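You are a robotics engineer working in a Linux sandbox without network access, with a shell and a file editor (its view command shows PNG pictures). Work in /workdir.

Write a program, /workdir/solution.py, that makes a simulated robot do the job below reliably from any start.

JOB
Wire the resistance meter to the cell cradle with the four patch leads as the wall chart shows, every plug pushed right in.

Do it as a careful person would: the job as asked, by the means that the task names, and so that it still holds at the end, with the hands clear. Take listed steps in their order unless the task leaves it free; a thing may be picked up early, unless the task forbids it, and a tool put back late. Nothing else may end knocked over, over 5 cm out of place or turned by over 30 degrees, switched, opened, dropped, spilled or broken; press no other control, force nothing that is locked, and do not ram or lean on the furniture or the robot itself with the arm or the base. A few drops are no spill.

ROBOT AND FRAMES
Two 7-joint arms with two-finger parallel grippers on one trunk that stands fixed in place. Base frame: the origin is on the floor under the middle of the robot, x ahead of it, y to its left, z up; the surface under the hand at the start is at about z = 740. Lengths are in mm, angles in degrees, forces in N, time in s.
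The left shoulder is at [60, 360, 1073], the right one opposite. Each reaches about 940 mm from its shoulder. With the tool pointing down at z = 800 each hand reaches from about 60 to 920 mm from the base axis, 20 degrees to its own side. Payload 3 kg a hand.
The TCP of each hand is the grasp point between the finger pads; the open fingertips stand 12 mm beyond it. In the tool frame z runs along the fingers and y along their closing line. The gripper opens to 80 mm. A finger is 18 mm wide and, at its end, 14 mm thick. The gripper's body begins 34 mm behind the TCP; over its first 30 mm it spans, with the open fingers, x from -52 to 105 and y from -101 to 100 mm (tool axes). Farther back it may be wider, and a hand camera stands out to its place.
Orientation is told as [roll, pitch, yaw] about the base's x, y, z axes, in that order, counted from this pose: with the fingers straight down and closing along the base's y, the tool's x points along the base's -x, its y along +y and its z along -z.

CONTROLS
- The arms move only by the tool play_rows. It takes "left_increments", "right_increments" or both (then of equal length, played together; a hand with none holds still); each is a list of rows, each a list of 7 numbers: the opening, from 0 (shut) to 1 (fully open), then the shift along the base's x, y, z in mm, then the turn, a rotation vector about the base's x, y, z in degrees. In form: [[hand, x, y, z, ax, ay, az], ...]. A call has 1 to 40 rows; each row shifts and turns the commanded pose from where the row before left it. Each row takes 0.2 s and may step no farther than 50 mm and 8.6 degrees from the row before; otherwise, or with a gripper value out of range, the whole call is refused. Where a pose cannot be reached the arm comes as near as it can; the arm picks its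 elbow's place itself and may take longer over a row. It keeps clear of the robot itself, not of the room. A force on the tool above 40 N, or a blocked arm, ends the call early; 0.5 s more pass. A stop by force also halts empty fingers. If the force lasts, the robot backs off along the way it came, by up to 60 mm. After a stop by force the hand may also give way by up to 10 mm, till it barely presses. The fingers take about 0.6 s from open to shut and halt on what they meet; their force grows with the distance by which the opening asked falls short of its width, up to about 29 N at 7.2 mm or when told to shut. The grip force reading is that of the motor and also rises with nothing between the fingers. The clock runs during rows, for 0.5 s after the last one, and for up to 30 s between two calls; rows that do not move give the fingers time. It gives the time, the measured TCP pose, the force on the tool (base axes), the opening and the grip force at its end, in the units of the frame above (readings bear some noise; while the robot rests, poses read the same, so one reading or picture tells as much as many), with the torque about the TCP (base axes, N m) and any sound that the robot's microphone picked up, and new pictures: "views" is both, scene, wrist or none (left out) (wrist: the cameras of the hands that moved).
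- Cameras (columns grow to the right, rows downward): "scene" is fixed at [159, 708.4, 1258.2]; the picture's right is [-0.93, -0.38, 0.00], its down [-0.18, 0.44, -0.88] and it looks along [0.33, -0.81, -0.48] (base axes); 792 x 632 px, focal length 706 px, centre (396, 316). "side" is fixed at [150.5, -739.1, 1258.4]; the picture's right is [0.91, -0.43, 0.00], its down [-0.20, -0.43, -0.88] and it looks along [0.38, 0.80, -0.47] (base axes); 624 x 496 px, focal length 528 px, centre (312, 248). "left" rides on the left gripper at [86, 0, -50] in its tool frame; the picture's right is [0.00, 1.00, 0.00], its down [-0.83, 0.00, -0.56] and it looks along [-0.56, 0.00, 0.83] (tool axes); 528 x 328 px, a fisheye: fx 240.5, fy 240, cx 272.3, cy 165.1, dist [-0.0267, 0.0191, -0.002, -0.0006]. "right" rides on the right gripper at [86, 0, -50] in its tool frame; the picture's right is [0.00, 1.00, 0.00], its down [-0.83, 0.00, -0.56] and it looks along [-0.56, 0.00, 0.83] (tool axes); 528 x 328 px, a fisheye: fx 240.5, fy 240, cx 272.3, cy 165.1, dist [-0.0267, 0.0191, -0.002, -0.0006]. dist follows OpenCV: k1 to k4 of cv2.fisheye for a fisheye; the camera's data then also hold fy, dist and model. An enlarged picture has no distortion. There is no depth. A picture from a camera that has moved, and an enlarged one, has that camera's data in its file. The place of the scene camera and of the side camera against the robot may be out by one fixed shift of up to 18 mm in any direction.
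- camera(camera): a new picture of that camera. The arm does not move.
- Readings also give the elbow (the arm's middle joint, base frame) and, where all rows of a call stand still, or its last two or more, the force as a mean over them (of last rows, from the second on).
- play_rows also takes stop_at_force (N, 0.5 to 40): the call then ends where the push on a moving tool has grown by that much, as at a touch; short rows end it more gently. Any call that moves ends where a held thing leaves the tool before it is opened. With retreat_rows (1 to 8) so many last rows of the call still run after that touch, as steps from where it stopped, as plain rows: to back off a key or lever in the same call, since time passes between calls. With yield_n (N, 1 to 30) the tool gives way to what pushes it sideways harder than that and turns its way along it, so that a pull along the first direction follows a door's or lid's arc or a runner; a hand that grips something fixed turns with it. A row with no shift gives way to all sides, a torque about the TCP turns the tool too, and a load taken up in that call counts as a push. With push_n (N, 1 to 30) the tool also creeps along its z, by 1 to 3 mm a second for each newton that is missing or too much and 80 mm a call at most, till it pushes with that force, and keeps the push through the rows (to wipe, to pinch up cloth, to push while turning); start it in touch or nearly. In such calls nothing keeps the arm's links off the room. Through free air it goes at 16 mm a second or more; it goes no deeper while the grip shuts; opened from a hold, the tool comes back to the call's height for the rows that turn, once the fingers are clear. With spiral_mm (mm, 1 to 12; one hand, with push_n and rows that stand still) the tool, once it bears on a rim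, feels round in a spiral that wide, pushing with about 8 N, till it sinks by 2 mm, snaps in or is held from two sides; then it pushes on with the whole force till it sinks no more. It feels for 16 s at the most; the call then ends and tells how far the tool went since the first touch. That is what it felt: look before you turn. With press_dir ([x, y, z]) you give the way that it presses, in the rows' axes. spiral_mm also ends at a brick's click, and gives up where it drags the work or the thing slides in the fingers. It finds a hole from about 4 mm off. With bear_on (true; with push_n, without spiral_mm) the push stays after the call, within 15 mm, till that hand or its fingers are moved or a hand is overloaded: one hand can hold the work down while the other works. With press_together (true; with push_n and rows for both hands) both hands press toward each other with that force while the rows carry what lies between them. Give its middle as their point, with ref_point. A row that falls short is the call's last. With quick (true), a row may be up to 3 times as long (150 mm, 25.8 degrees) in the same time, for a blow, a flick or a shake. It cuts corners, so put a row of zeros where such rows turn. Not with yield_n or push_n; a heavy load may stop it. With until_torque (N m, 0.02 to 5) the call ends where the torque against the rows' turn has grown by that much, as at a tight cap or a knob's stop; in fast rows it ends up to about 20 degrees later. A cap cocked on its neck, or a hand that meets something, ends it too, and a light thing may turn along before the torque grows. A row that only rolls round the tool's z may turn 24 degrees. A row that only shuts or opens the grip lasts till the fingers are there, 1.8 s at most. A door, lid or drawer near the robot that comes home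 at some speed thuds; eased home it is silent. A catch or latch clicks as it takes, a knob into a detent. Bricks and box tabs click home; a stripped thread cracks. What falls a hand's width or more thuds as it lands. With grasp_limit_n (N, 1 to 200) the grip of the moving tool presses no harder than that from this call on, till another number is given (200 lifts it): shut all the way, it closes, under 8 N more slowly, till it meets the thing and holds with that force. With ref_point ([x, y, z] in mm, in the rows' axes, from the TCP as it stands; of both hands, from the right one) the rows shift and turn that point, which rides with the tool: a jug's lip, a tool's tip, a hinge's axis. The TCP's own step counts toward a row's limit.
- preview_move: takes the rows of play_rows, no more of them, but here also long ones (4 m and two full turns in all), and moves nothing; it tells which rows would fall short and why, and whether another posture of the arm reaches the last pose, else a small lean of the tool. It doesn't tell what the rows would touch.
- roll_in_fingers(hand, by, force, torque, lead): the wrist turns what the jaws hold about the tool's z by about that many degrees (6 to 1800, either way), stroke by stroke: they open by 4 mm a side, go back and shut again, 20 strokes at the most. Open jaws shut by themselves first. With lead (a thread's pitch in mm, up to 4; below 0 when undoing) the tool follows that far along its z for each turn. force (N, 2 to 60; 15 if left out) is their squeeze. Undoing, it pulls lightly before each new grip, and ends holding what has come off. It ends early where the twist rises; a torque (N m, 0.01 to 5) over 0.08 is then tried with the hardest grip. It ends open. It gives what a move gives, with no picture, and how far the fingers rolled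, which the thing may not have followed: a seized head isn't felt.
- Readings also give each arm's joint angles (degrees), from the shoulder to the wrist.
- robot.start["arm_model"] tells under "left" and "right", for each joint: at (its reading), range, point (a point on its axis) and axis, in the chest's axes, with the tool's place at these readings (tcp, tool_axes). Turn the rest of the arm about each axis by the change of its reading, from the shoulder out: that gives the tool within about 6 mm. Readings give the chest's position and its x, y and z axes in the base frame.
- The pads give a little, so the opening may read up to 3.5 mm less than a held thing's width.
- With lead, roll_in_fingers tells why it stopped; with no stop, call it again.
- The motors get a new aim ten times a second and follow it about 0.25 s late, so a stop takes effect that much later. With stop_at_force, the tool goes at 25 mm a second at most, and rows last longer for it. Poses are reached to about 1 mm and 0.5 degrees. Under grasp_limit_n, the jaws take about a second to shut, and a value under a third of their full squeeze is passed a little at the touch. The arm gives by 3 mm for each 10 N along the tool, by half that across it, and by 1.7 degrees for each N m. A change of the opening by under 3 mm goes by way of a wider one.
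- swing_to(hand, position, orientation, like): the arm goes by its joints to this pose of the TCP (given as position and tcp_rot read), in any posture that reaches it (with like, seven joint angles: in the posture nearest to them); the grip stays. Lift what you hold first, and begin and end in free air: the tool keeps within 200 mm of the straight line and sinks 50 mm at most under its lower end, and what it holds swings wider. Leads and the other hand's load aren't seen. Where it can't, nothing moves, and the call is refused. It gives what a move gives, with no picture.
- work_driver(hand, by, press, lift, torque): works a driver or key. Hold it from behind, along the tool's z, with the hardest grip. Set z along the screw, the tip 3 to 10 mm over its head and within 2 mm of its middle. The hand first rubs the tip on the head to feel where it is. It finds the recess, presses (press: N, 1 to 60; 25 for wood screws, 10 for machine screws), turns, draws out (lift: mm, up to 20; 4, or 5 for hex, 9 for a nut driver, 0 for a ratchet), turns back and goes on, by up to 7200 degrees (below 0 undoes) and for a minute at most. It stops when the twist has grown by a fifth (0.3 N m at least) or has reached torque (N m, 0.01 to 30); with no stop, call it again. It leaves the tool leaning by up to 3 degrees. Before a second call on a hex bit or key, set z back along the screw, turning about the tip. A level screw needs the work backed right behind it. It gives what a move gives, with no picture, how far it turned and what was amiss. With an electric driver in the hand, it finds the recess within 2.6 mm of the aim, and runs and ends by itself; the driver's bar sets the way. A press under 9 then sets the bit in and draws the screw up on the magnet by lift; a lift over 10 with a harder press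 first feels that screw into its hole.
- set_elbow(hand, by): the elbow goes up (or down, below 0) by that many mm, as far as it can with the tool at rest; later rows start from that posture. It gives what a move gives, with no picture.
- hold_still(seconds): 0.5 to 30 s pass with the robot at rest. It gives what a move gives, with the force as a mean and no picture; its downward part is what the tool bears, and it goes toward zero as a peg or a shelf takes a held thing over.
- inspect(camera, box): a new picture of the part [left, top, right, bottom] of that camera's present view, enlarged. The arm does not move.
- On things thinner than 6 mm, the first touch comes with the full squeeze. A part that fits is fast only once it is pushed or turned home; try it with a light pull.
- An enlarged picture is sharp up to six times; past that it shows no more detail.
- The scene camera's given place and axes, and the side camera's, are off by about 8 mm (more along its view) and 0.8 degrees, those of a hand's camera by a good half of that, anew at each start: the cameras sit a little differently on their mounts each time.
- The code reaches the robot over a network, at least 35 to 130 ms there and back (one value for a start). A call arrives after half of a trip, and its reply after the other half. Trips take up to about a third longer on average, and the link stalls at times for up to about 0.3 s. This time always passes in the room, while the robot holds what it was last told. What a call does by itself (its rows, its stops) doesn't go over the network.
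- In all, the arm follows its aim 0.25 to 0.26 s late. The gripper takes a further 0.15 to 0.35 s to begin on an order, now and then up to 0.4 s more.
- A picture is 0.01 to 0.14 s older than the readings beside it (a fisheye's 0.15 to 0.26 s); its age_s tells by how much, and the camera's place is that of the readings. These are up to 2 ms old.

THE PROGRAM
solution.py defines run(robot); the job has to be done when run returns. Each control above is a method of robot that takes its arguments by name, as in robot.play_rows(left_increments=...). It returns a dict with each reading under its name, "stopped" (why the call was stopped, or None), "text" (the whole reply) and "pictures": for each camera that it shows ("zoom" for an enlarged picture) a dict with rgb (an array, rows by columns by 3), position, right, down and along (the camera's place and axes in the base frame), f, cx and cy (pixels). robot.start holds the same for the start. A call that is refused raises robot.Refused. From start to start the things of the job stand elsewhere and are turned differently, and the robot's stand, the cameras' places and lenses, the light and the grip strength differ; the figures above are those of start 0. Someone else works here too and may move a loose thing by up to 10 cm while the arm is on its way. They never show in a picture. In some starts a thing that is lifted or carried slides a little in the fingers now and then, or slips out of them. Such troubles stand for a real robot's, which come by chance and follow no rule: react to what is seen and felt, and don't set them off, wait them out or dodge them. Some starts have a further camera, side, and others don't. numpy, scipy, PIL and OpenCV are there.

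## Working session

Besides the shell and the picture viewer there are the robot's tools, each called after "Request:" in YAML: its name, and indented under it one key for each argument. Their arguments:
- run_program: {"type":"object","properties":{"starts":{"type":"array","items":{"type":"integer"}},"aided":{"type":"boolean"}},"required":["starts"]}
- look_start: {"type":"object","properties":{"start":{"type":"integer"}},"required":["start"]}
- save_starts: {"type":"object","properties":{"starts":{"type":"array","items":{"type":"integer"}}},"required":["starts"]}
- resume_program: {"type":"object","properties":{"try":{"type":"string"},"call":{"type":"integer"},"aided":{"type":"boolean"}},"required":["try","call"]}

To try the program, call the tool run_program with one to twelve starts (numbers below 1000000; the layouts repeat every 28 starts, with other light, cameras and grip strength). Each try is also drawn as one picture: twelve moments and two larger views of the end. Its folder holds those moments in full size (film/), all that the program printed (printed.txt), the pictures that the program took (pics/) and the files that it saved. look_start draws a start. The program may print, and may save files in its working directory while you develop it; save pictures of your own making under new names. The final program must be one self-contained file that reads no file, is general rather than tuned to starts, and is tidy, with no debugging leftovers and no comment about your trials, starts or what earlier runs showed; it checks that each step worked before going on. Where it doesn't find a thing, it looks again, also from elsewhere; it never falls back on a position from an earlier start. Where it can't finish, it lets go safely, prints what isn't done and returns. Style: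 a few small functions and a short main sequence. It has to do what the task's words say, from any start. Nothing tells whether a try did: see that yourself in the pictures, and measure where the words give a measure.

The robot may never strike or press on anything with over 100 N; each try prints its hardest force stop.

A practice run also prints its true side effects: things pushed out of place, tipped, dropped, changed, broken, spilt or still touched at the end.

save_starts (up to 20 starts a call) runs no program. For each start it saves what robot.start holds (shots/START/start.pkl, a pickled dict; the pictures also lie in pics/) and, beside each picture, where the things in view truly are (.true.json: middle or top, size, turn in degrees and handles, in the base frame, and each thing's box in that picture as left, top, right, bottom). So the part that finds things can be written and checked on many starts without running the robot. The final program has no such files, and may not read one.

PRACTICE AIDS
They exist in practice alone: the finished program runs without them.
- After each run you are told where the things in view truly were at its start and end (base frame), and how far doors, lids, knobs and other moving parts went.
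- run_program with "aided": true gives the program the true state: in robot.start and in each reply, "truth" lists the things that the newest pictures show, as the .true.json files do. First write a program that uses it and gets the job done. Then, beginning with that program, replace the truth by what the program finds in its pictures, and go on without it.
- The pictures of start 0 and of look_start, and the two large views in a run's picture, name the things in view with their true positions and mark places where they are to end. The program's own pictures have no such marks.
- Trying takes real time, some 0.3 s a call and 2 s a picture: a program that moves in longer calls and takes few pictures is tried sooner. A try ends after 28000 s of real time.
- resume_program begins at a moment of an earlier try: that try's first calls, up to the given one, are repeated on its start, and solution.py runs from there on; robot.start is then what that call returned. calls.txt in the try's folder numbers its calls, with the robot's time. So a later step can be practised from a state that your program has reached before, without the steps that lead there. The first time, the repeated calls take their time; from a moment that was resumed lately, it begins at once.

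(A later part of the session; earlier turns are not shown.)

```bash
cd /workdir/dev; cat build.sh; wc -l p*.py; md5sum ../solution.py final1.py; cat p5_act.py
```

```text
#!/bin/bash
cd /workdir/dev; cat p1_core.py p2_box.py p3_see.py p4_plan.py p5_act.py > prog.py
if [ "$1" = final ]; then cp prog.py ../solution.py; else cat prog.py $1 rec.py > ../solution.py; fi
python3 -m pyflakes prog.py 2>/dev/null; python3 -c "import ast;ast.parse(open('../solution.py').read())"
   193 p1_core.py
   126 p2_box.py
   275 p3_see.py
   296 p4_plan.py
   381 p5_act.py
    23 peek.py
     9 pics.py
  1271 prog.py
  2574 total
90d702ac157ba08b4cf038e1837199f5  ../solution.py
90d702ac157ba08b4cf038e1837199f5  final1.py


# ------------------------------------------------------------------ acting

WIDE_BOX, FACE_BOX, HOVER_BOX = (112, 10, 432, 230), (132, 0, 412, 170), (182, 100, 362, 280)
SURVEY_POSES = ((405, 200, 1000, 0, 14), (420, 290, 1030, 20, 16), (430, 150, 1060, 0, 14))
SURVEY_JOINTS = (32, -33, -10, 163, -21, 38, -136)
FACE_POSES = ((-135, 0, 845, 0, 34), (-105, -90, 830, 35, 45), (-110, 50, 830, -25, 25), (-110, 0, 802, 0, 34))
HELD_HEIGHT = SOCKET_HEIGHT + 10.5  # of the TCP, when the plug in the fingers is level with the sockets


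class Job:
    """The two arms at the bench."""

    def __init__(self, robot):
        self.bench = Bench()
        self.arms = {hand: Arm(robot, hand) for hand in SIDE}
        self.calibrated, self.pushes = False, 0
        self.doubted = set()  # the boxes that may have moved
        self.bottomed = {}  # how far out a plug may seem to stand, once a further push took it no deeper

    def travel(self, arm, goal, step=40, **options):
        """Go to a pose over whatever is in the way, and come down on it with care."""
        way, goal = route(arm.aim, goal, self.bench), off_shoulder(goal)
        reached = arm.move(*way, step=step, **options)
        if reached and way[-1][2] > goal[2] + 1:
            reached = arm.move(goal, stop_at_force=8)
        if not reached:
            raise Trouble(f"the {arm.name} hand did not get to {np.round(goal[:3])}")

    def work_with(self, hand):
        """Move the other arm well off to its own side, and give this one."""
        other = self.arms[OTHER[hand]]
        goal = np.array([400, 610 * other.side, 950, 60 * other.side, 20], float)
        if np.linalg.norm(other.aim - goal) > 10:
            other.move(*route(other.aim, goal, self.bench), rest=0)
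        return self.arms[hand]

    def look_down(self, arm, attempt=0):
        """Take a hand to where it sees its half of the table."""
        goal = np.multiply(SURVEY_POSES[attempt % len(SURVEY_POSES)], [1, arm.side, 1, arm.side, 1])
        if self.calibrated:
            goal[0] += max(self.bench.boxes["left"].middle[0] - 485, 0)
        arm.opening = 80
        if np.linalg.norm(arm.aim - goal) > 10:
            known = all(box.middle is not None for box in self.bench.boxes.values())
            if not arm.move(*(route(arm.aim, goal, self.bench) if known else [goal])):
                arm.heave()
            if arm.aim[2] > TABLE + 190:
                arm.untwist(goal, SURVEY_JOINTS)

    def stand_back(self, attempt=0):
        """Raise both hands clear of the work, the one nearer the middle first."""
        for arm in sorted(self.arms.values(), key=lambda arm: arm.side * arm.aim[1]):
            self.look_down(arm, attempt)

    def overview(self, attempt):
        self.stand_back(attempt)
        return [arm.look(WIDE_BOX) for arm in self.arms.values()]

    def spot_cradle(self):
        """Place the cradle roughly; gives the views of the table."""
        for attempt in range(3):
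            views = self.overview(attempt)
            if any(spot_cradle(view, self.bench.boxes["right"]) for view in views[::-1]):
                return views
        raise Trouble("the cell cradle is not to be seen")

    def spot_meter(self):
        """Place the meter roughly; it is looked for to the left of the cradle."""
        (meter, cradle), arm = self.bench.boxes.values(), self.arms["left"]
        self.stand_back()
        for leftward in (250, 150, 350):
            arm.move([max(cradle.middle[0] - 130, 345), cradle.middle[1] + leftward, 900, 0, LEAN])
            if spot_meter(arm.look(FACE_BOX), meter):
                return
        raise Trouble("the meter is not to be seen")

    def sight_sockets(self, hand, wanted):
        """Look at a box's open sockets from several sides, till that many views have shown them."""
        arm, box, sightings = self.work_with(hand), self.bench.boxes[hand], []
        for inward, aside, height, turn, lean in 2 * FACE_POSES:
            pose = np.r_[box.at(inward, arm.side * aside, height), box.heading + arm.side * turn, lean]
            arm.move(*route(arm.aim, pose, self.bench), rest=3)
            view = arm.look(FACE_BOX)
            pixels = find_sockets(view, box, self.bench.open_sockets(hand))
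            sightings += [] if pixels is None else [(view, pixels)]
            if len(sightings) == wanted:
                return sightings
        raise Trouble(f"the sockets of the {box.name} are not to be made out")

    def calibrate(self):
        """Find both boxes, calibrating the hand cameras on their sockets, and the table's edges."""
        views = self.spot_cradle()
        self.spot_meter()
        for hand, box in self.bench.boxes.items():
            if fit_mount(self.arms[hand], box, self.sight_sockets(hand, 4)) > 1.5:
                raise Trouble(f"the {box.name} moved while it was looked at")
        self.bench.learn_edges(*(View(view.picture, arm.mount) for view, arm in zip(views, self.arms.values())))
        self.calibrated = True

    def find_again(self):
        """Find the boxes that may have moved."""
        for hand, spot in (("right", self.spot_cradle), ("left", self.spot_meter)):
            if self.bench.boxes[hand] in self.doubted:
                spot()
                if len(self.bench.open_sockets(hand)):
                    self.sight_sockets(hand, 2)
                self.doubted.remove(self.bench.boxes[hand])

    def touch(self, arm, box, pose):
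        """From a pose close in front of a box, set the fingertips against it; it may move from then on."""
        arm.opening = 3
        self.doubted.add(box)
        self.travel(arm, pose)
        if arm.shift(34 * towards(box.heading), step=2, stop_at_force=3):
            raise Trouble(f"the {box.name} is not where it was")

    def back_cradle(self):
        """Slide the cradle back to the rail that the meter stands against, so that it cannot give way."""
        meter, cradle = self.bench.boxes.values()
        inward = towards(meter.heading)
        left, right = np.maximum((meter.middle - cradle.at(0, [90, -90])) @ inward, 0)
        if max(left, right) < 5 or self.pushes == 3 or len(self.bench.open_sockets("right")) < 4:
            return False
        self.pushes += 1
        arm = self.work_with("right")
        aside = 70 * (left - right) / (left + right)
        self.touch(arm, cradle, np.r_[cradle.at(-40, aside, TABLE + 42), cradle.heading, LEAN])
        for _ in range(12):
            before = arm.pose[:3]
            arm.press(inward, 20, rest=8)
            if (arm.pose[:3] - before) @ inward < 0.7:
                break
        arm.shift(-45 * inward, step=15)
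        return True

    def look_closely(self, arm, hold):
        """A hold's pose on its plug as that lies now; for plugging in, the hand tips along with a raised tail."""
        view = arm.look(HOVER_BOX)
        near = [plug for plug in Sight([view], self.bench).plugs(hold.colour)
                if np.linalg.norm(plug[:2] - hold.plug[:2]) < 10 and abs(wrap(plug[2] - hold.plug[2])) < 15]
        if not near:
            raise Trouble(f"the {hold.colour} plug is not where it was")
        plug, pitch = (near[0], 0) if hold.length else match_pitch(view, hold.colour, near[0])
        turn = Rotation.from_euler("zyz", [-hold.plug[2], pitch, plug[2]], degrees=True)
        place = on_plug(plug, 0) + turn.apply(hold.pose[:3] - on_plug(hold.plug, 0))
        return np.r_[place, hold.pose[3] + wrap(plug[2] - hold.plug[2]), hold.pose[4] - pitch]

    def take(self, hold):
        """Look closely at the place of a hold, go down on it and close the fingers; on thin things only lightly."""
        arm, pose = self.work_with(hold.hand), hold.pose
        self.bench.missed.append(pose)
        arm.opening = max(hold.opening, 60)
        self.travel(arm, above(pose, 55))
        if hold.plug is not None and pose[4] >= 0:
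            pose = self.look_closely(arm, hold)
        arm.opening = hold.opening
        if arm.settle(above(pose, 15)):
            arm.shift([0, 0, pose[2] - arm.pose[2]], step=1.5, stop_at_force=5)
        if arm.pose[2] > pose[2] + 3:
            raise Trouble(f"the fingers were stopped above the {hold.colour} lead")
        arm.grip(max(hold.width - 4, 2))
        if not arm.holds(hold.width):
            raise Trouble(f"the fingers closed to {arm.read('finger_gap')} mm on the {hold.colour} lead")
        if hold.width == THICK:
            arm.grip(0)
        self.bench.missed.pop()
        arm.taken_at = pose
        return arm

    def carry(self, arm, hold, goal):
        """Lift what the hand holds and take it slowly to a pose; ends if the lead catches."""
        self.bench.snagged.add(hold.colour)
        arm.move(off_shoulder(above(arm.aim, max(TABLE + 60 - arm.aim[2], 0))), stop_at_force=6, rest=0)
        self.travel(arm, goal, stop_at_force=6, rest=3)
        if not arm.holds(hold.width):
            arm.taken_at = None
            raise Trouble(f"the {hold.colour} lead slipped out of the fingers")
        self.bench.snagged.remove(hold.colour)

    def put_down(self, arm, pose):
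        arm.move(above(pose, 15), stop_at_force=6, rest=0)
        arm.move(above(pose, 1), step=3, stop_at_force=4)
        arm.grip(OPENING)
        arm.taken_at = None
        arm.shift([0, 0, 50], step=20, rest=0)

    def lay_down(self, arm, hold, way):
        """Lift a lead till its plug hangs clear and lay it out; let go only with that plug on the table.

        A whole lead is first drawn out from under the others, towards the hand's own side.
        """
        whole = hold.length > CABLE_LENGTH
        for _ in range(3):
            self.carry(arm, hold, np.r_[way[0][0], 330 * arm.side, way[0][2:]] if whole else way[0])
            arm.move(*map(off_shoulder, way[:-1]), above(way[-1], 30), step=15)
            if not whole:
                break
            watcher = self.arms[OTHER[arm.name]]
            self.look_down(watcher)
            plugs = Sight([watcher.look(WIDE_BOX)], self.bench).plugs(hold.colour)
            if any(np.linalg.norm(plug[:2] - arm.aim[:2]) > 100 for plug in plugs):
                break
            self.work_with(arm.name)
        self.put_down(arm, way[-1])

    def shift_plug(self, hold, way):
        arm = self.take(hold)
        self.bench.shifted.append(hold.kind())
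        self.lay_down(arm, hold, way)

    def unhook(self, box, hold, way):
        """Tip a box back against its rail with one hand; the other draws the cable out from under its feet."""
        arm, helper, inward = self.take(hold), self.arms[OTHER[hold.hand]], towards(box.heading)
        self.bench.shifted.append(hold.kind())
        place = box.at(box.lever - 36, 49 * helper.side, TABLE + 109)
        self.touch(helper, box, np.r_[place, box.heading + 90 * helper.side, -8])
        freed = helper.shift(21 * inward + 15 * UP, step=2, stop_at_force=33)
        front = off_shoulder(np.r_[box.middle[0] - 200, above(arm.aim, 30)[1:]])
        freed = freed and arm.move(arm.aim + [-15, 0, 14, 0, 0], front, stop_at_force=6)
        helper.move(place, step=2)
        self.work_with(arm.name)
        if not freed:
            raise Trouble(f"the {hold.colour} lead is caught under the {box.name}")
        self.lay_down(arm, hold, way)

    def push_home(self, arm, box, socket):
        """Feel the held plug into its socket and push, level and harder if it sticks; true if it snapped home."""
        inward = towards(box.heading)

        def push(force, **options):
            arm.press(inward, force, **options)
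            if "snap" in arm.reply["text"]:
                return True
            # Short of these depths the pin is on the face; beyond them the plug has folded over in the fingers.
            if not -4.5 < (socket - arm.pose[:3]) @ inward - GRIP_BACK < PIN_LENGTH - 5:
                arm.shift(-50 * inward, step=5)
                raise Trouble(f"a plug does not go into the {box.name}")
            return False

        if push(16, spiral_mm=7):
            return True
        arm.move(np.r_[arm.aim[:2], HELD_HEIGHT, box.heading, LEAN], step=2, stop_at_force=25)
        return push(24, rest=15)

    def withdraw(self, arm, box):
        """Let go of a plug and rise with the hand upright, so that a lead lying across the fingers slides off."""
        inward = towards(box.heading)
        arm.shift(-2 * inward, rest=0)
        arm.grip(OPENING)
        arm.taken_at = None
        upright = off_shoulder(np.r_[arm.aim[:3] - 70 * inward + 80 * UP, box.heading, 0])
        arm.shift(-25 * inward + 40 * UP, stop_at_force=5, rest=0)
        for _ in range(3):
            if arm.move(upright, above(upright, 110), stop_at_force=5, rest=0):
                break
            arm.opening = 80

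    def plug_in(self, hold):
        """Take a plug and bring it down close in front of its socket, so that it sweeps no cable along."""
        box, place = self.bench.boxes[hold.hand], self.bench.socket(hold.hand, hold.colour)
        arm, inward = self.take(hold), towards(box.heading)
        self.carry(arm, hold, np.r_[box.at(-110, place, HELD_HEIGHT + 35), box.heading, LEAN])
        socket = find_socket(arm.look(FACE_BOX), box, place)
        if socket is None:
            self.doubted.add(box)
            raise Trouble(f"the {box.name} is not where it was")
        ready = np.r_[(socket - (GRIP_BACK + PIN_LENGTH + 8) * inward)[:2], HELD_HEIGHT, box.heading, LEAN]
        if not (arm.move(above(ready, 35), stop_at_force=6, rest=0) and arm.settle(ready)):
            raise Trouble(f"the {hold.colour} plug is held up in front of the {box.name}")
        self.bench.missed.append(hold.pose)
        snapped = self.push_home(arm, box, socket)
        self.withdraw(arm, box)
        self.bench.plugged.add((hold.hand, hold.colour))
        self.bottomed.pop((hold.hand, hold.colour), None)
        self.bench.missed, self.bench.shifted = [], []
        if not snapped:
            self.press_again(hold.hand, hold.colour, 3)

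    def take_plugged(self, hand, colour, out):
        """Take hold of a plug that sticks in its socket."""
        arm, box = self.work_with(hand), self.bench.boxes[hand]
        pose = np.r_[box.at(-GRIP_BACK - out, self.bench.socket(hand, colour), HELD_HEIGHT), box.heading, LEAN]
        arm.opening = OPENING
        self.travel(arm, above(pose, 40) - np.r_[25 * towards(box.heading), 0, 0])
        if arm.settle(pose):
            arm.grip(0)
        if arm.read("finger_gap") < THIN + 1:
            self.bench.plugged.remove((hand, colour))
        if not arm.holds(THICK):
            raise Trouble(f"the fingers missed the {colour} plug in the {box.name}")
        return arm, box

    def press_again(self, hand, colour, out):
        """Take a plug in its socket anew and push, till it goes in no farther."""
        for out in (out, 3, 3):
            arm, box = self.take_plugged(hand, colour, out)
            inward, before = towards(box.heading), arm.pose[:3]
            arm.press(inward, 24, rest=15)
            sunk = (arm.pose[:3] - before) @ inward
            self.withdraw(arm, box)
            if sunk < 1.5:
                self.bottomed[hand, colour] = out + 2
                return

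    def unplug(self, hand, colour):
        """Take a plug out again and lay it down, so that the whole lead can be lifted."""
        arm, box = self.take_plugged(hand, colour, 0)
        self.bench.plugged.remove((hand, colour))
        arm.shift(-40 * towards(box.heading), step=5)
        arm.taken_at = grasp_pose(box.at(-150, 130 * arm.side), box.heading + 50 * arm.side, LEAN, 3)
        self.let_go()

    def let_go(self):
        """Lay back whatever a hand still holds, and lift the hands clear."""
        for arm in self.arms.values():
            if arm.taken_at is not None:
                arm.move(*route(arm.aim, above(arm.taken_at, 45), self.bench), stop_at_force=10)
                self.put_down(arm, arm.taken_at)
            elif arm.aim[2] < HELD_HEIGHT + 15:
                arm.grip(max(arm.opening, OPENING))
                arm.shift([0, 0, 50], step=20)

    def check_cradle(self, view):
        cradle = self.bench.boxes["right"]
        seen = copy(cradle)
        if spot_cradle(view, seen) and np.linalg.norm(seen.middle - cradle.middle) > 9:
            self.doubted.add(cradle)
            raise Trouble("the cradle has been moved")

    def survey(self):
        """The leads as they lie now, and how far the set plugs stand out; looks again if a plug is not seen."""
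        views = []
        for attempt in range(3):
            views += self.overview(attempt)
            self.check_cradle(views[1])
            sight = Sight(views, self.bench)
            outs = {plug: sight.sticks_out(*plug) for plug in self.bench.plugged}
            leads = [sight.lead(colour) for colour in WIRING]
            if None not in outs.values() and all(len(lead.plugs) == len(lead.ends) for lead in leads):
                break
        if None in outs.values():
            self.bench.plugged = {plug for plug, out in outs.items() if out is not None}
            raise Trouble("a plug has come out")
        return leads, outs

    def work(self):
        """Look, and do the next thing that is needed; true if nothing is."""
        if not self.calibrated:
            self.calibrate()
        self.find_again()
        if self.back_cradle():
            return False
        leads, outs = self.survey()
        for plug, out in outs.items():
            if out > self.bottomed.get(plug, 2):
                self.press_again(*plug, out)
                return False
        if not any(lead.ends for lead in leads):
            return True
        step, *arguments = next(next_steps(self.bench, leads), [None])
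        if step is None:
            self.bench.missed, self.bench.shifted = [], []
            raise Trouble("no lead can be taken")
        getattr(self, step)(*arguments)
        return False


def run(robot):
    job = Job(robot)
    for _ in range(60):
        try:
            if job.work():
                return
        except (Trouble, robot.Refused) as trouble:
            print(trouble)
            job.let_go()
    job.stand_back()
    print("Not done:", [(job.bench.boxes[hand].name, colour) for hand in SIDE for colour in WIRING
                        if (hand, colour) not in job.bench.plugged])
```

```bash
cd /workdir/dev; cat p1_core.py p2_box.py
```

```text
"""Wire the resistance meter to the cell cradle with the four patch leads.

Lengths are in mm, angles in degrees, forces in N, all in the base frame.
A hand's pose is (x, y, z, heading, lean): the heading is the way its camera
side faces, and the lean tips the hand back from there.
"""
from contextlib import suppress
from copy import copy
from itertools import chain, islice

import cv2
import numpy as np
from scipy.optimize import least_squares
from scipy.sparse import coo_matrix
from scipy.sparse.csgraph import dijkstra
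from scipy.spatial.transform import Rotation

# The wall chart: each lead's socket, counted from the left, on the meter (FORCE+,
# SENSE+, SENSE-, FORCE-; the left hand's box) and on the cradle (A to D; the right hand's).
WIRING = {
    "black": {"left": 3, "right": 0},
    "blue": {"left": 2, "right": 1},
    "yellow": {"left": 1, "right": 2},
    "red": {"left": 0, "right": 3},
}
SIDE = {"left": 1, "right": -1}
OTHER = {"left": "right", "right": "left"}
TABLE = 740.0
SHOULDER = np.array([60.0, 360.0, 1073.0])
UP = np.array([0.0, 0.0, 1.0])


class Trouble(Exception):
    """A step did not work."""


# ---------------------------------------------------------------- geometry

def towards(heading):
    return np.array([np.cos(np.radians(heading)), np.sin(np.radians(heading)), 0.0])


def heading_of(vector):
    return np.degrees(np.arctan2(vector[..., 1], vector[..., 0]))


def wrap(angle, middle=0.0):
    return (angle - middle + 180) % 360 - 180 + middle


def tool_axes(heading, lean, roll=0.0):
    turn = Rotation.from_euler("xyz", [roll, lean, heading - 180], degrees=True)
    return turn.as_matrix() @ np.diag([-1.0, 1.0, -1.0])


def nearer_hand(point):
    return "left" if point[1] > 0 else "right"


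def lattice(*spans):
    """All combinations of the given coordinates, one point a row."""
    return np.stack(np.meshgrid(*spans, indexing="ij"), -1).reshape(-1, len(spans)).astype(float)


class View:
    """An enlarged picture, its camera's place corrected by a mount error."""

    def __init__(self, picture, mount, fingertips=()):
        self.picture, self.fingertips = picture, list(fingertips)
        self.rgb = np.asarray(picture["rgb"], np.float32)
        given = np.array([picture[k] for k in ("right", "down", "along")], float).T
        given = Rotation.from_matrix(given).as_matrix()
        self.origin = np.array(picture["position"], float) + given @ mount[:3]
        self.axes = given @ Rotation.from_rotvec(mount[3:], degrees=True).as_matrix()
        self.focal = picture["f"]
        self.middle = np.array([picture["cx"], picture["cy"]], float)

    def pixel(self, points):
        local = (points - self.origin) @ self.axes
        return self.middle + self.focal * local[..., :2] / np.maximum(local[..., 2:], 1.0)

    def on_level(self, pixels, height):
        """Where the rays through these pixels meet a level plane."""
        flat = (np.asarray(pixels, float) - self.middle) / self.focal
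        rays = np.concatenate([flat, np.ones_like(flat[..., :1])], -1) @ self.axes.T
        return self.origin + rays * (height - self.origin[2]) / rays[..., 2:]

    def sample(self, points, image=None):
        """The picture's values at a grid of points, zero outside it."""
        where = self.pixel(points).astype(np.float32)
        return cv2.remap(self.rgb if image is None else image, where, None, cv2.INTER_LINEAR)


class Arm:
    """One arm with its gripper and camera; keeps track of the commanded pose."""

    def __init__(self, robot, name):
        self.robot, self.name = robot, name
        self.side = SIDE[name]
        self.reply = robot.start
        self.opening = 80.0
        self.mount = np.zeros(6)
        self.taken_at = None
        self.take_stock()

    def read(self, key):
        return np.array(self.reply[f"{self.name}_{key}"], float)

    @property
    def pose(self):
        _, lean, yaw = self.read("tcp_rot")
        return np.r_[self.read("position"), wrap(yaw + 180, 60 * self.side), lean]

    def take_stock(self):
        """Go on from the measured pose."""
        self.aim, self.roll = self.pose, self.read("tcp_rot")[0]

    def rows(self, poses, step):
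        """The rows that lead through the poses, and the last pose in full."""
        rows, last, axes = [], self.aim, tool_axes(*self.aim[3:], self.roll)
        for pose in poses:
            pose = np.r_[pose, last[len(pose):]]
            change = pose - last
            count = int(np.ceil(max(np.linalg.norm(change[:3]) / step, np.hypot(*change[3:]) / 8, 1)))
            for between in np.linspace(last, pose, count + 1)[1:]:
                turn = Rotation.from_matrix(tool_axes(*between[3:]) @ axes.T).as_rotvec(degrees=True)
                rows.append([self.opening / 80, *change[:3] / count, *turn])
                axes = tool_axes(*between[3:])
            last = pose
        return [[float(v) for v in row] for row in rows], last

    def move(self, *poses, step=40, rest=2, **options):
        """Go through the poses; true if the last one was reached without a stop."""
        rows, goal = self.rows(poses, step)
        rows += [[self.opening / 80, 0, 0, 0, 0, 0, 0]] * rest
        for first in range(0, len(rows), 40):
            part = {f"{self.name}_increments": rows[first:first + 40]}
            self.reply = self.robot.play_rows(**part, **options)
            if self.reply["stopped"]:
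                break
        off = np.linalg.norm(self.pose[:3] - goal[:3])
        askew = np.abs(wrap(self.pose[3:] - goal[3:])).max()
        self.aim, self.roll = goal, 0.0
        if self.reply["stopped"] or off > 4 or askew > 3:
            self.take_stock()
        return not self.reply["stopped"] and off < 12 and askew < 5

    def shift(self, change, **options):
        return self.move(self.aim[:len(change)] + change, **options)

    def settle(self, pose):
        """Go to a pose and take out what is left of the position's error."""
        reached = self.move(pose, stop_at_force=8)
        for _ in range(2):
            miss = pose[:3] - self.pose[:3]
            if reached and np.linalg.norm(miss) > 1.2:
                reached = self.shift(miss, stop_at_force=8)
        return reached

    def heave(self):
        """Lift the whole arm about its shoulder, which works even with the wrist at the end of its range."""
        shoulder = SHOULDER * [1, self.side, 1] - self.pose[:3]
        row = [self.opening / 80, 0, 0, 0, *(2 * towards(heading_of(shoulder) + 90)).tolist()]
        rows = {f"{self.name}_increments": [row] * 12}
        self.reply = self.robot.play_rows(**rows, ref_point=shoulder.tolist(), stop_at_force=8)
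        self.take_stock()

    def untwist(self, pose, joints):
        """Swing through free air to a pose with about these joint angles, if the arm has strayed from them."""
        if np.abs(self.read("joint angles") - joints).max() > 35:
            with suppress(self.robot.Refused):
                self.reply = self.robot.swing_to(hand=self.name, position=pose[:3].tolist(), like=list(joints),
                                                 orientation=[0, float(pose[4]), float(wrap(pose[3] - 180))])
                self.take_stock()

    def press(self, direction, force, **options):
        """Creep along a direction till the tool pushes with this force."""
        self.move(self.aim, push_n=force, press_dir=direction.tolist(), **options)
        self.take_stock()

    def grip(self, opening):
        self.opening = opening
        self.move(self.aim, rest=0)

    def holds(self, width):
        """Whether the fingers are closed on something of this width."""
        return width - 2.5 < self.read("finger_gap") < width + 1

    def look(self, box):
        reply = self.robot.inspect(camera=self.name, box=list(box))
        tip = lattice([-11, 11], self.opening / 2 + np.array([-2, 18]), [-12, 14])
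        fingertips = [self.pose[:3] + tip * [1, side, 1] @ tool_axes(*self.pose[3:]).T for side in (1, -1)]
        return View(reply["pictures"]["zoom"], self.mount, fingertips)


# ------------------------------------------------------ meter and cradle

SOCKET_HEIGHT = TABLE + 45
SOCKET_PLACES = np.array([54.0, 18.0, -18.0, -54.0])
BOX_DEPTH, BOX_HALF_WIDTH = 100.0, 90.0


class Box:
    """The meter or the cradle: the middle of its socket row, and its heading."""

    def __init__(self, name, height, lever, washer_tint):
        self.name, self.top = name, TABLE + height
        self.lever = lever  # how far behind the face a finger meets the box's highest part
        self.washer_tint = np.float32(washer_tint)
        self.middle, self.heading = None, 0.0

    def at(self, inward, leftward, height=None):
        """Points given in the box's own axes, from the middle of its face."""
        inward, leftward, z = np.broadcast_arrays(inward, leftward, height or self.middle[2])
        flat = inward[..., None] * towards(self.heading) + leftward[..., None] * towards(self.heading + 90)
        return flat + self.middle * [1, 1, 0] + z[..., None] * UP

    def outline(self, margin=0.0, height=TABLE):
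        back, half = BOX_DEPTH + margin, BOX_HALF_WIDTH + margin
        return self.at([-margin, -margin, back, back], [half, -half, -half, half], height)


def whitened(view):
    """The picture in units of the table's colour."""
    high, low = view.rgb.max(-1), view.rgb.min(-1)
    plain = low > 0.68 * high
    plain &= high > 0.7 * np.percentile(high[plain], 95)
    return view.rgb / np.median(view.rgb[plain], axis=0)


def largest_patch(mask):
    """The pixels (column, row) of a mask's largest connected part."""
    count, labels, stats, _ = cv2.connectedComponentsWithStats(mask.astype(np.uint8))
    if count < 2:
        return np.zeros((0, 2))
    return np.argwhere(labels == 1 + stats[1:, cv2.CC_STAT_AREA].argmax())[:, ::-1]


def spot_cradle(view, cradle):
    """Place the cradle roughly, by the teal cell on its top."""
    red, green, blue = whitened(view).transpose(2, 0, 1)
    patch = largest_patch((green > 1.6 * red) & (green > 0.85 * blue) & (green > 0.35) & (blue > 1.4 * red))
    if len(patch) < 300 or patch.min() == 0:
        return False
    points = view.on_level(patch, TABLE + 100)[:, :2]
    centre, size, angle = cv2.minAreaRect(points.astype(np.float32))
    cradle.heading = (angle + (90 if size[0] > size[1] else 0) + 90) % 180 - 90
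    cradle.middle = np.r_[centre, SOCKET_HEIGHT] - BOX_DEPTH / 2 * towards(cradle.heading)
    return 60 < max(size) < 85


def spot_meter(view, meter):
    """Place the meter roughly, by the green display on its face."""
    red, green, blue = cv2.blur(whitened(view), (5, 5)).transpose(2, 0, 1)
    patch = largest_patch((green > 1.03 * red) & (green > 1.1 * blue) & (green > 0.1) & (green < 0.7))
    if len(patch) < 800:
        return False
    meter.middle = view.on_level(patch.mean(0), TABLE + 90) * [1, 1, 0] + [0, -25, SOCKET_HEIGHT]
    return True


def washer_scores(view, box, inward, leftward, reach):
    """How much each place near a point of the face looks like a socket's washer; and the places."""
    down, right = np.mgrid[-reach[1] - 10:reach[1] + 10.1:0.25, -reach[0] - 10:reach[0] + 10.1:0.25]
    points = box.at(inward, leftward - right) - down[..., None] * UP
    face = cv2.GaussianBlur(view.sample(points) @ box.washer_tint, (0, 0), 1.5)
    radius = np.hypot(*np.mgrid[-10:10.1:0.25, -10:10.1:0.25])
    washer = np.interp(radius, [4.4, 5.5, 7.8, 8.9], [0, 1, 1, 0]).astype(np.float32)
    counted = ((radius > 4.3) & (radius < 10)).astype(np.float32)
    scores = cv2.matchTemplate(face, washer, cv2.TM_CCOEFF_NORMED, mask=counted)
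    return np.where(np.abs(scores) < 1, scores, 0), points[40:-40, 40:-40]


def peak(view, scores, points):
    """The best score and its pixel."""
    weights = np.maximum(scores - 0.9 * scores.max(), 1e-9)
    return np.r_[scores.max(), view.pixel(np.tensordot(weights, points, 2) / weights.sum())]


def find_socket(view, box, leftward):
    """The place of the socket near this point of the face, or None."""
    score, *pixel = peak(view, *washer_scores(view, box, 0, leftward, (7, 7)))
    return view.on_level(pixel, SOCKET_HEIGHT) if score > 0.5 else None


def socket_row(view, box, places, inward):
    """The scores and pixels of the best row of sockets on a face that stands that much farther back."""
    scores, points = washer_scores(view, box, inward, 0, (90, 35))
    spread = cv2.dilate(scores, np.ones((25, 33), np.uint8)) + 0.1 * scores
    total = sum(np.roll(spread, int(4 * place), axis=1) for place in places)[12:-12, 232:-232]
    row, column = np.unravel_index(total.argmax(), total.shape)
    windows = [np.s_[row:row + 25, column + 216 - int(4 * place):column + 249 - int(4 * place)] for place in places]
    return np.array([peak(view, scores[window], points[window]) for window in windows])


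def find_sockets(view, box, places):
    """Move the box to where the picture shows these open sockets; their pixels, or None."""
    rows = [socket_row(view, box, places, inward) for inward in range(-15, 16, 3)]
    best = max(rows, key=lambda row: row[:, 0].sum())
    if best[:, 0].min() < 0.6:
        return None
    sockets = view.on_level(best[:, 1:], SOCKET_HEIGHT)
    if len(places) > 2:
        box.heading = heading_of(sockets[0] - sockets[-1]) - 90
    box.middle = box.middle + (sockets - box.at(0, places)).mean(0)
    return best[:, 1:]


def fit_mount(arm, box, sightings):
    """Find the camera's mount error and the box's place from several sightings."""
    def misses(values):
        box.middle, box.heading = np.r_[values[6:8], SOCKET_HEIGHT], values[8]
        sockets = box.at(0, SOCKET_PLACES)
        seen = [View(view.picture, values[:6]).pixel(sockets) - pixels for view, pixels in sightings]
        return np.r_[np.ravel(seen), values[:3] / 20, values[3:6] / 2]

    fit = least_squares(misses, np.r_[arm.mount, box.middle[:2], box.heading], loss="soft_l1")
    arm.mount = fit.x[:6]
    return np.sqrt(np.mean(misses(fit.x) ** 2))
```

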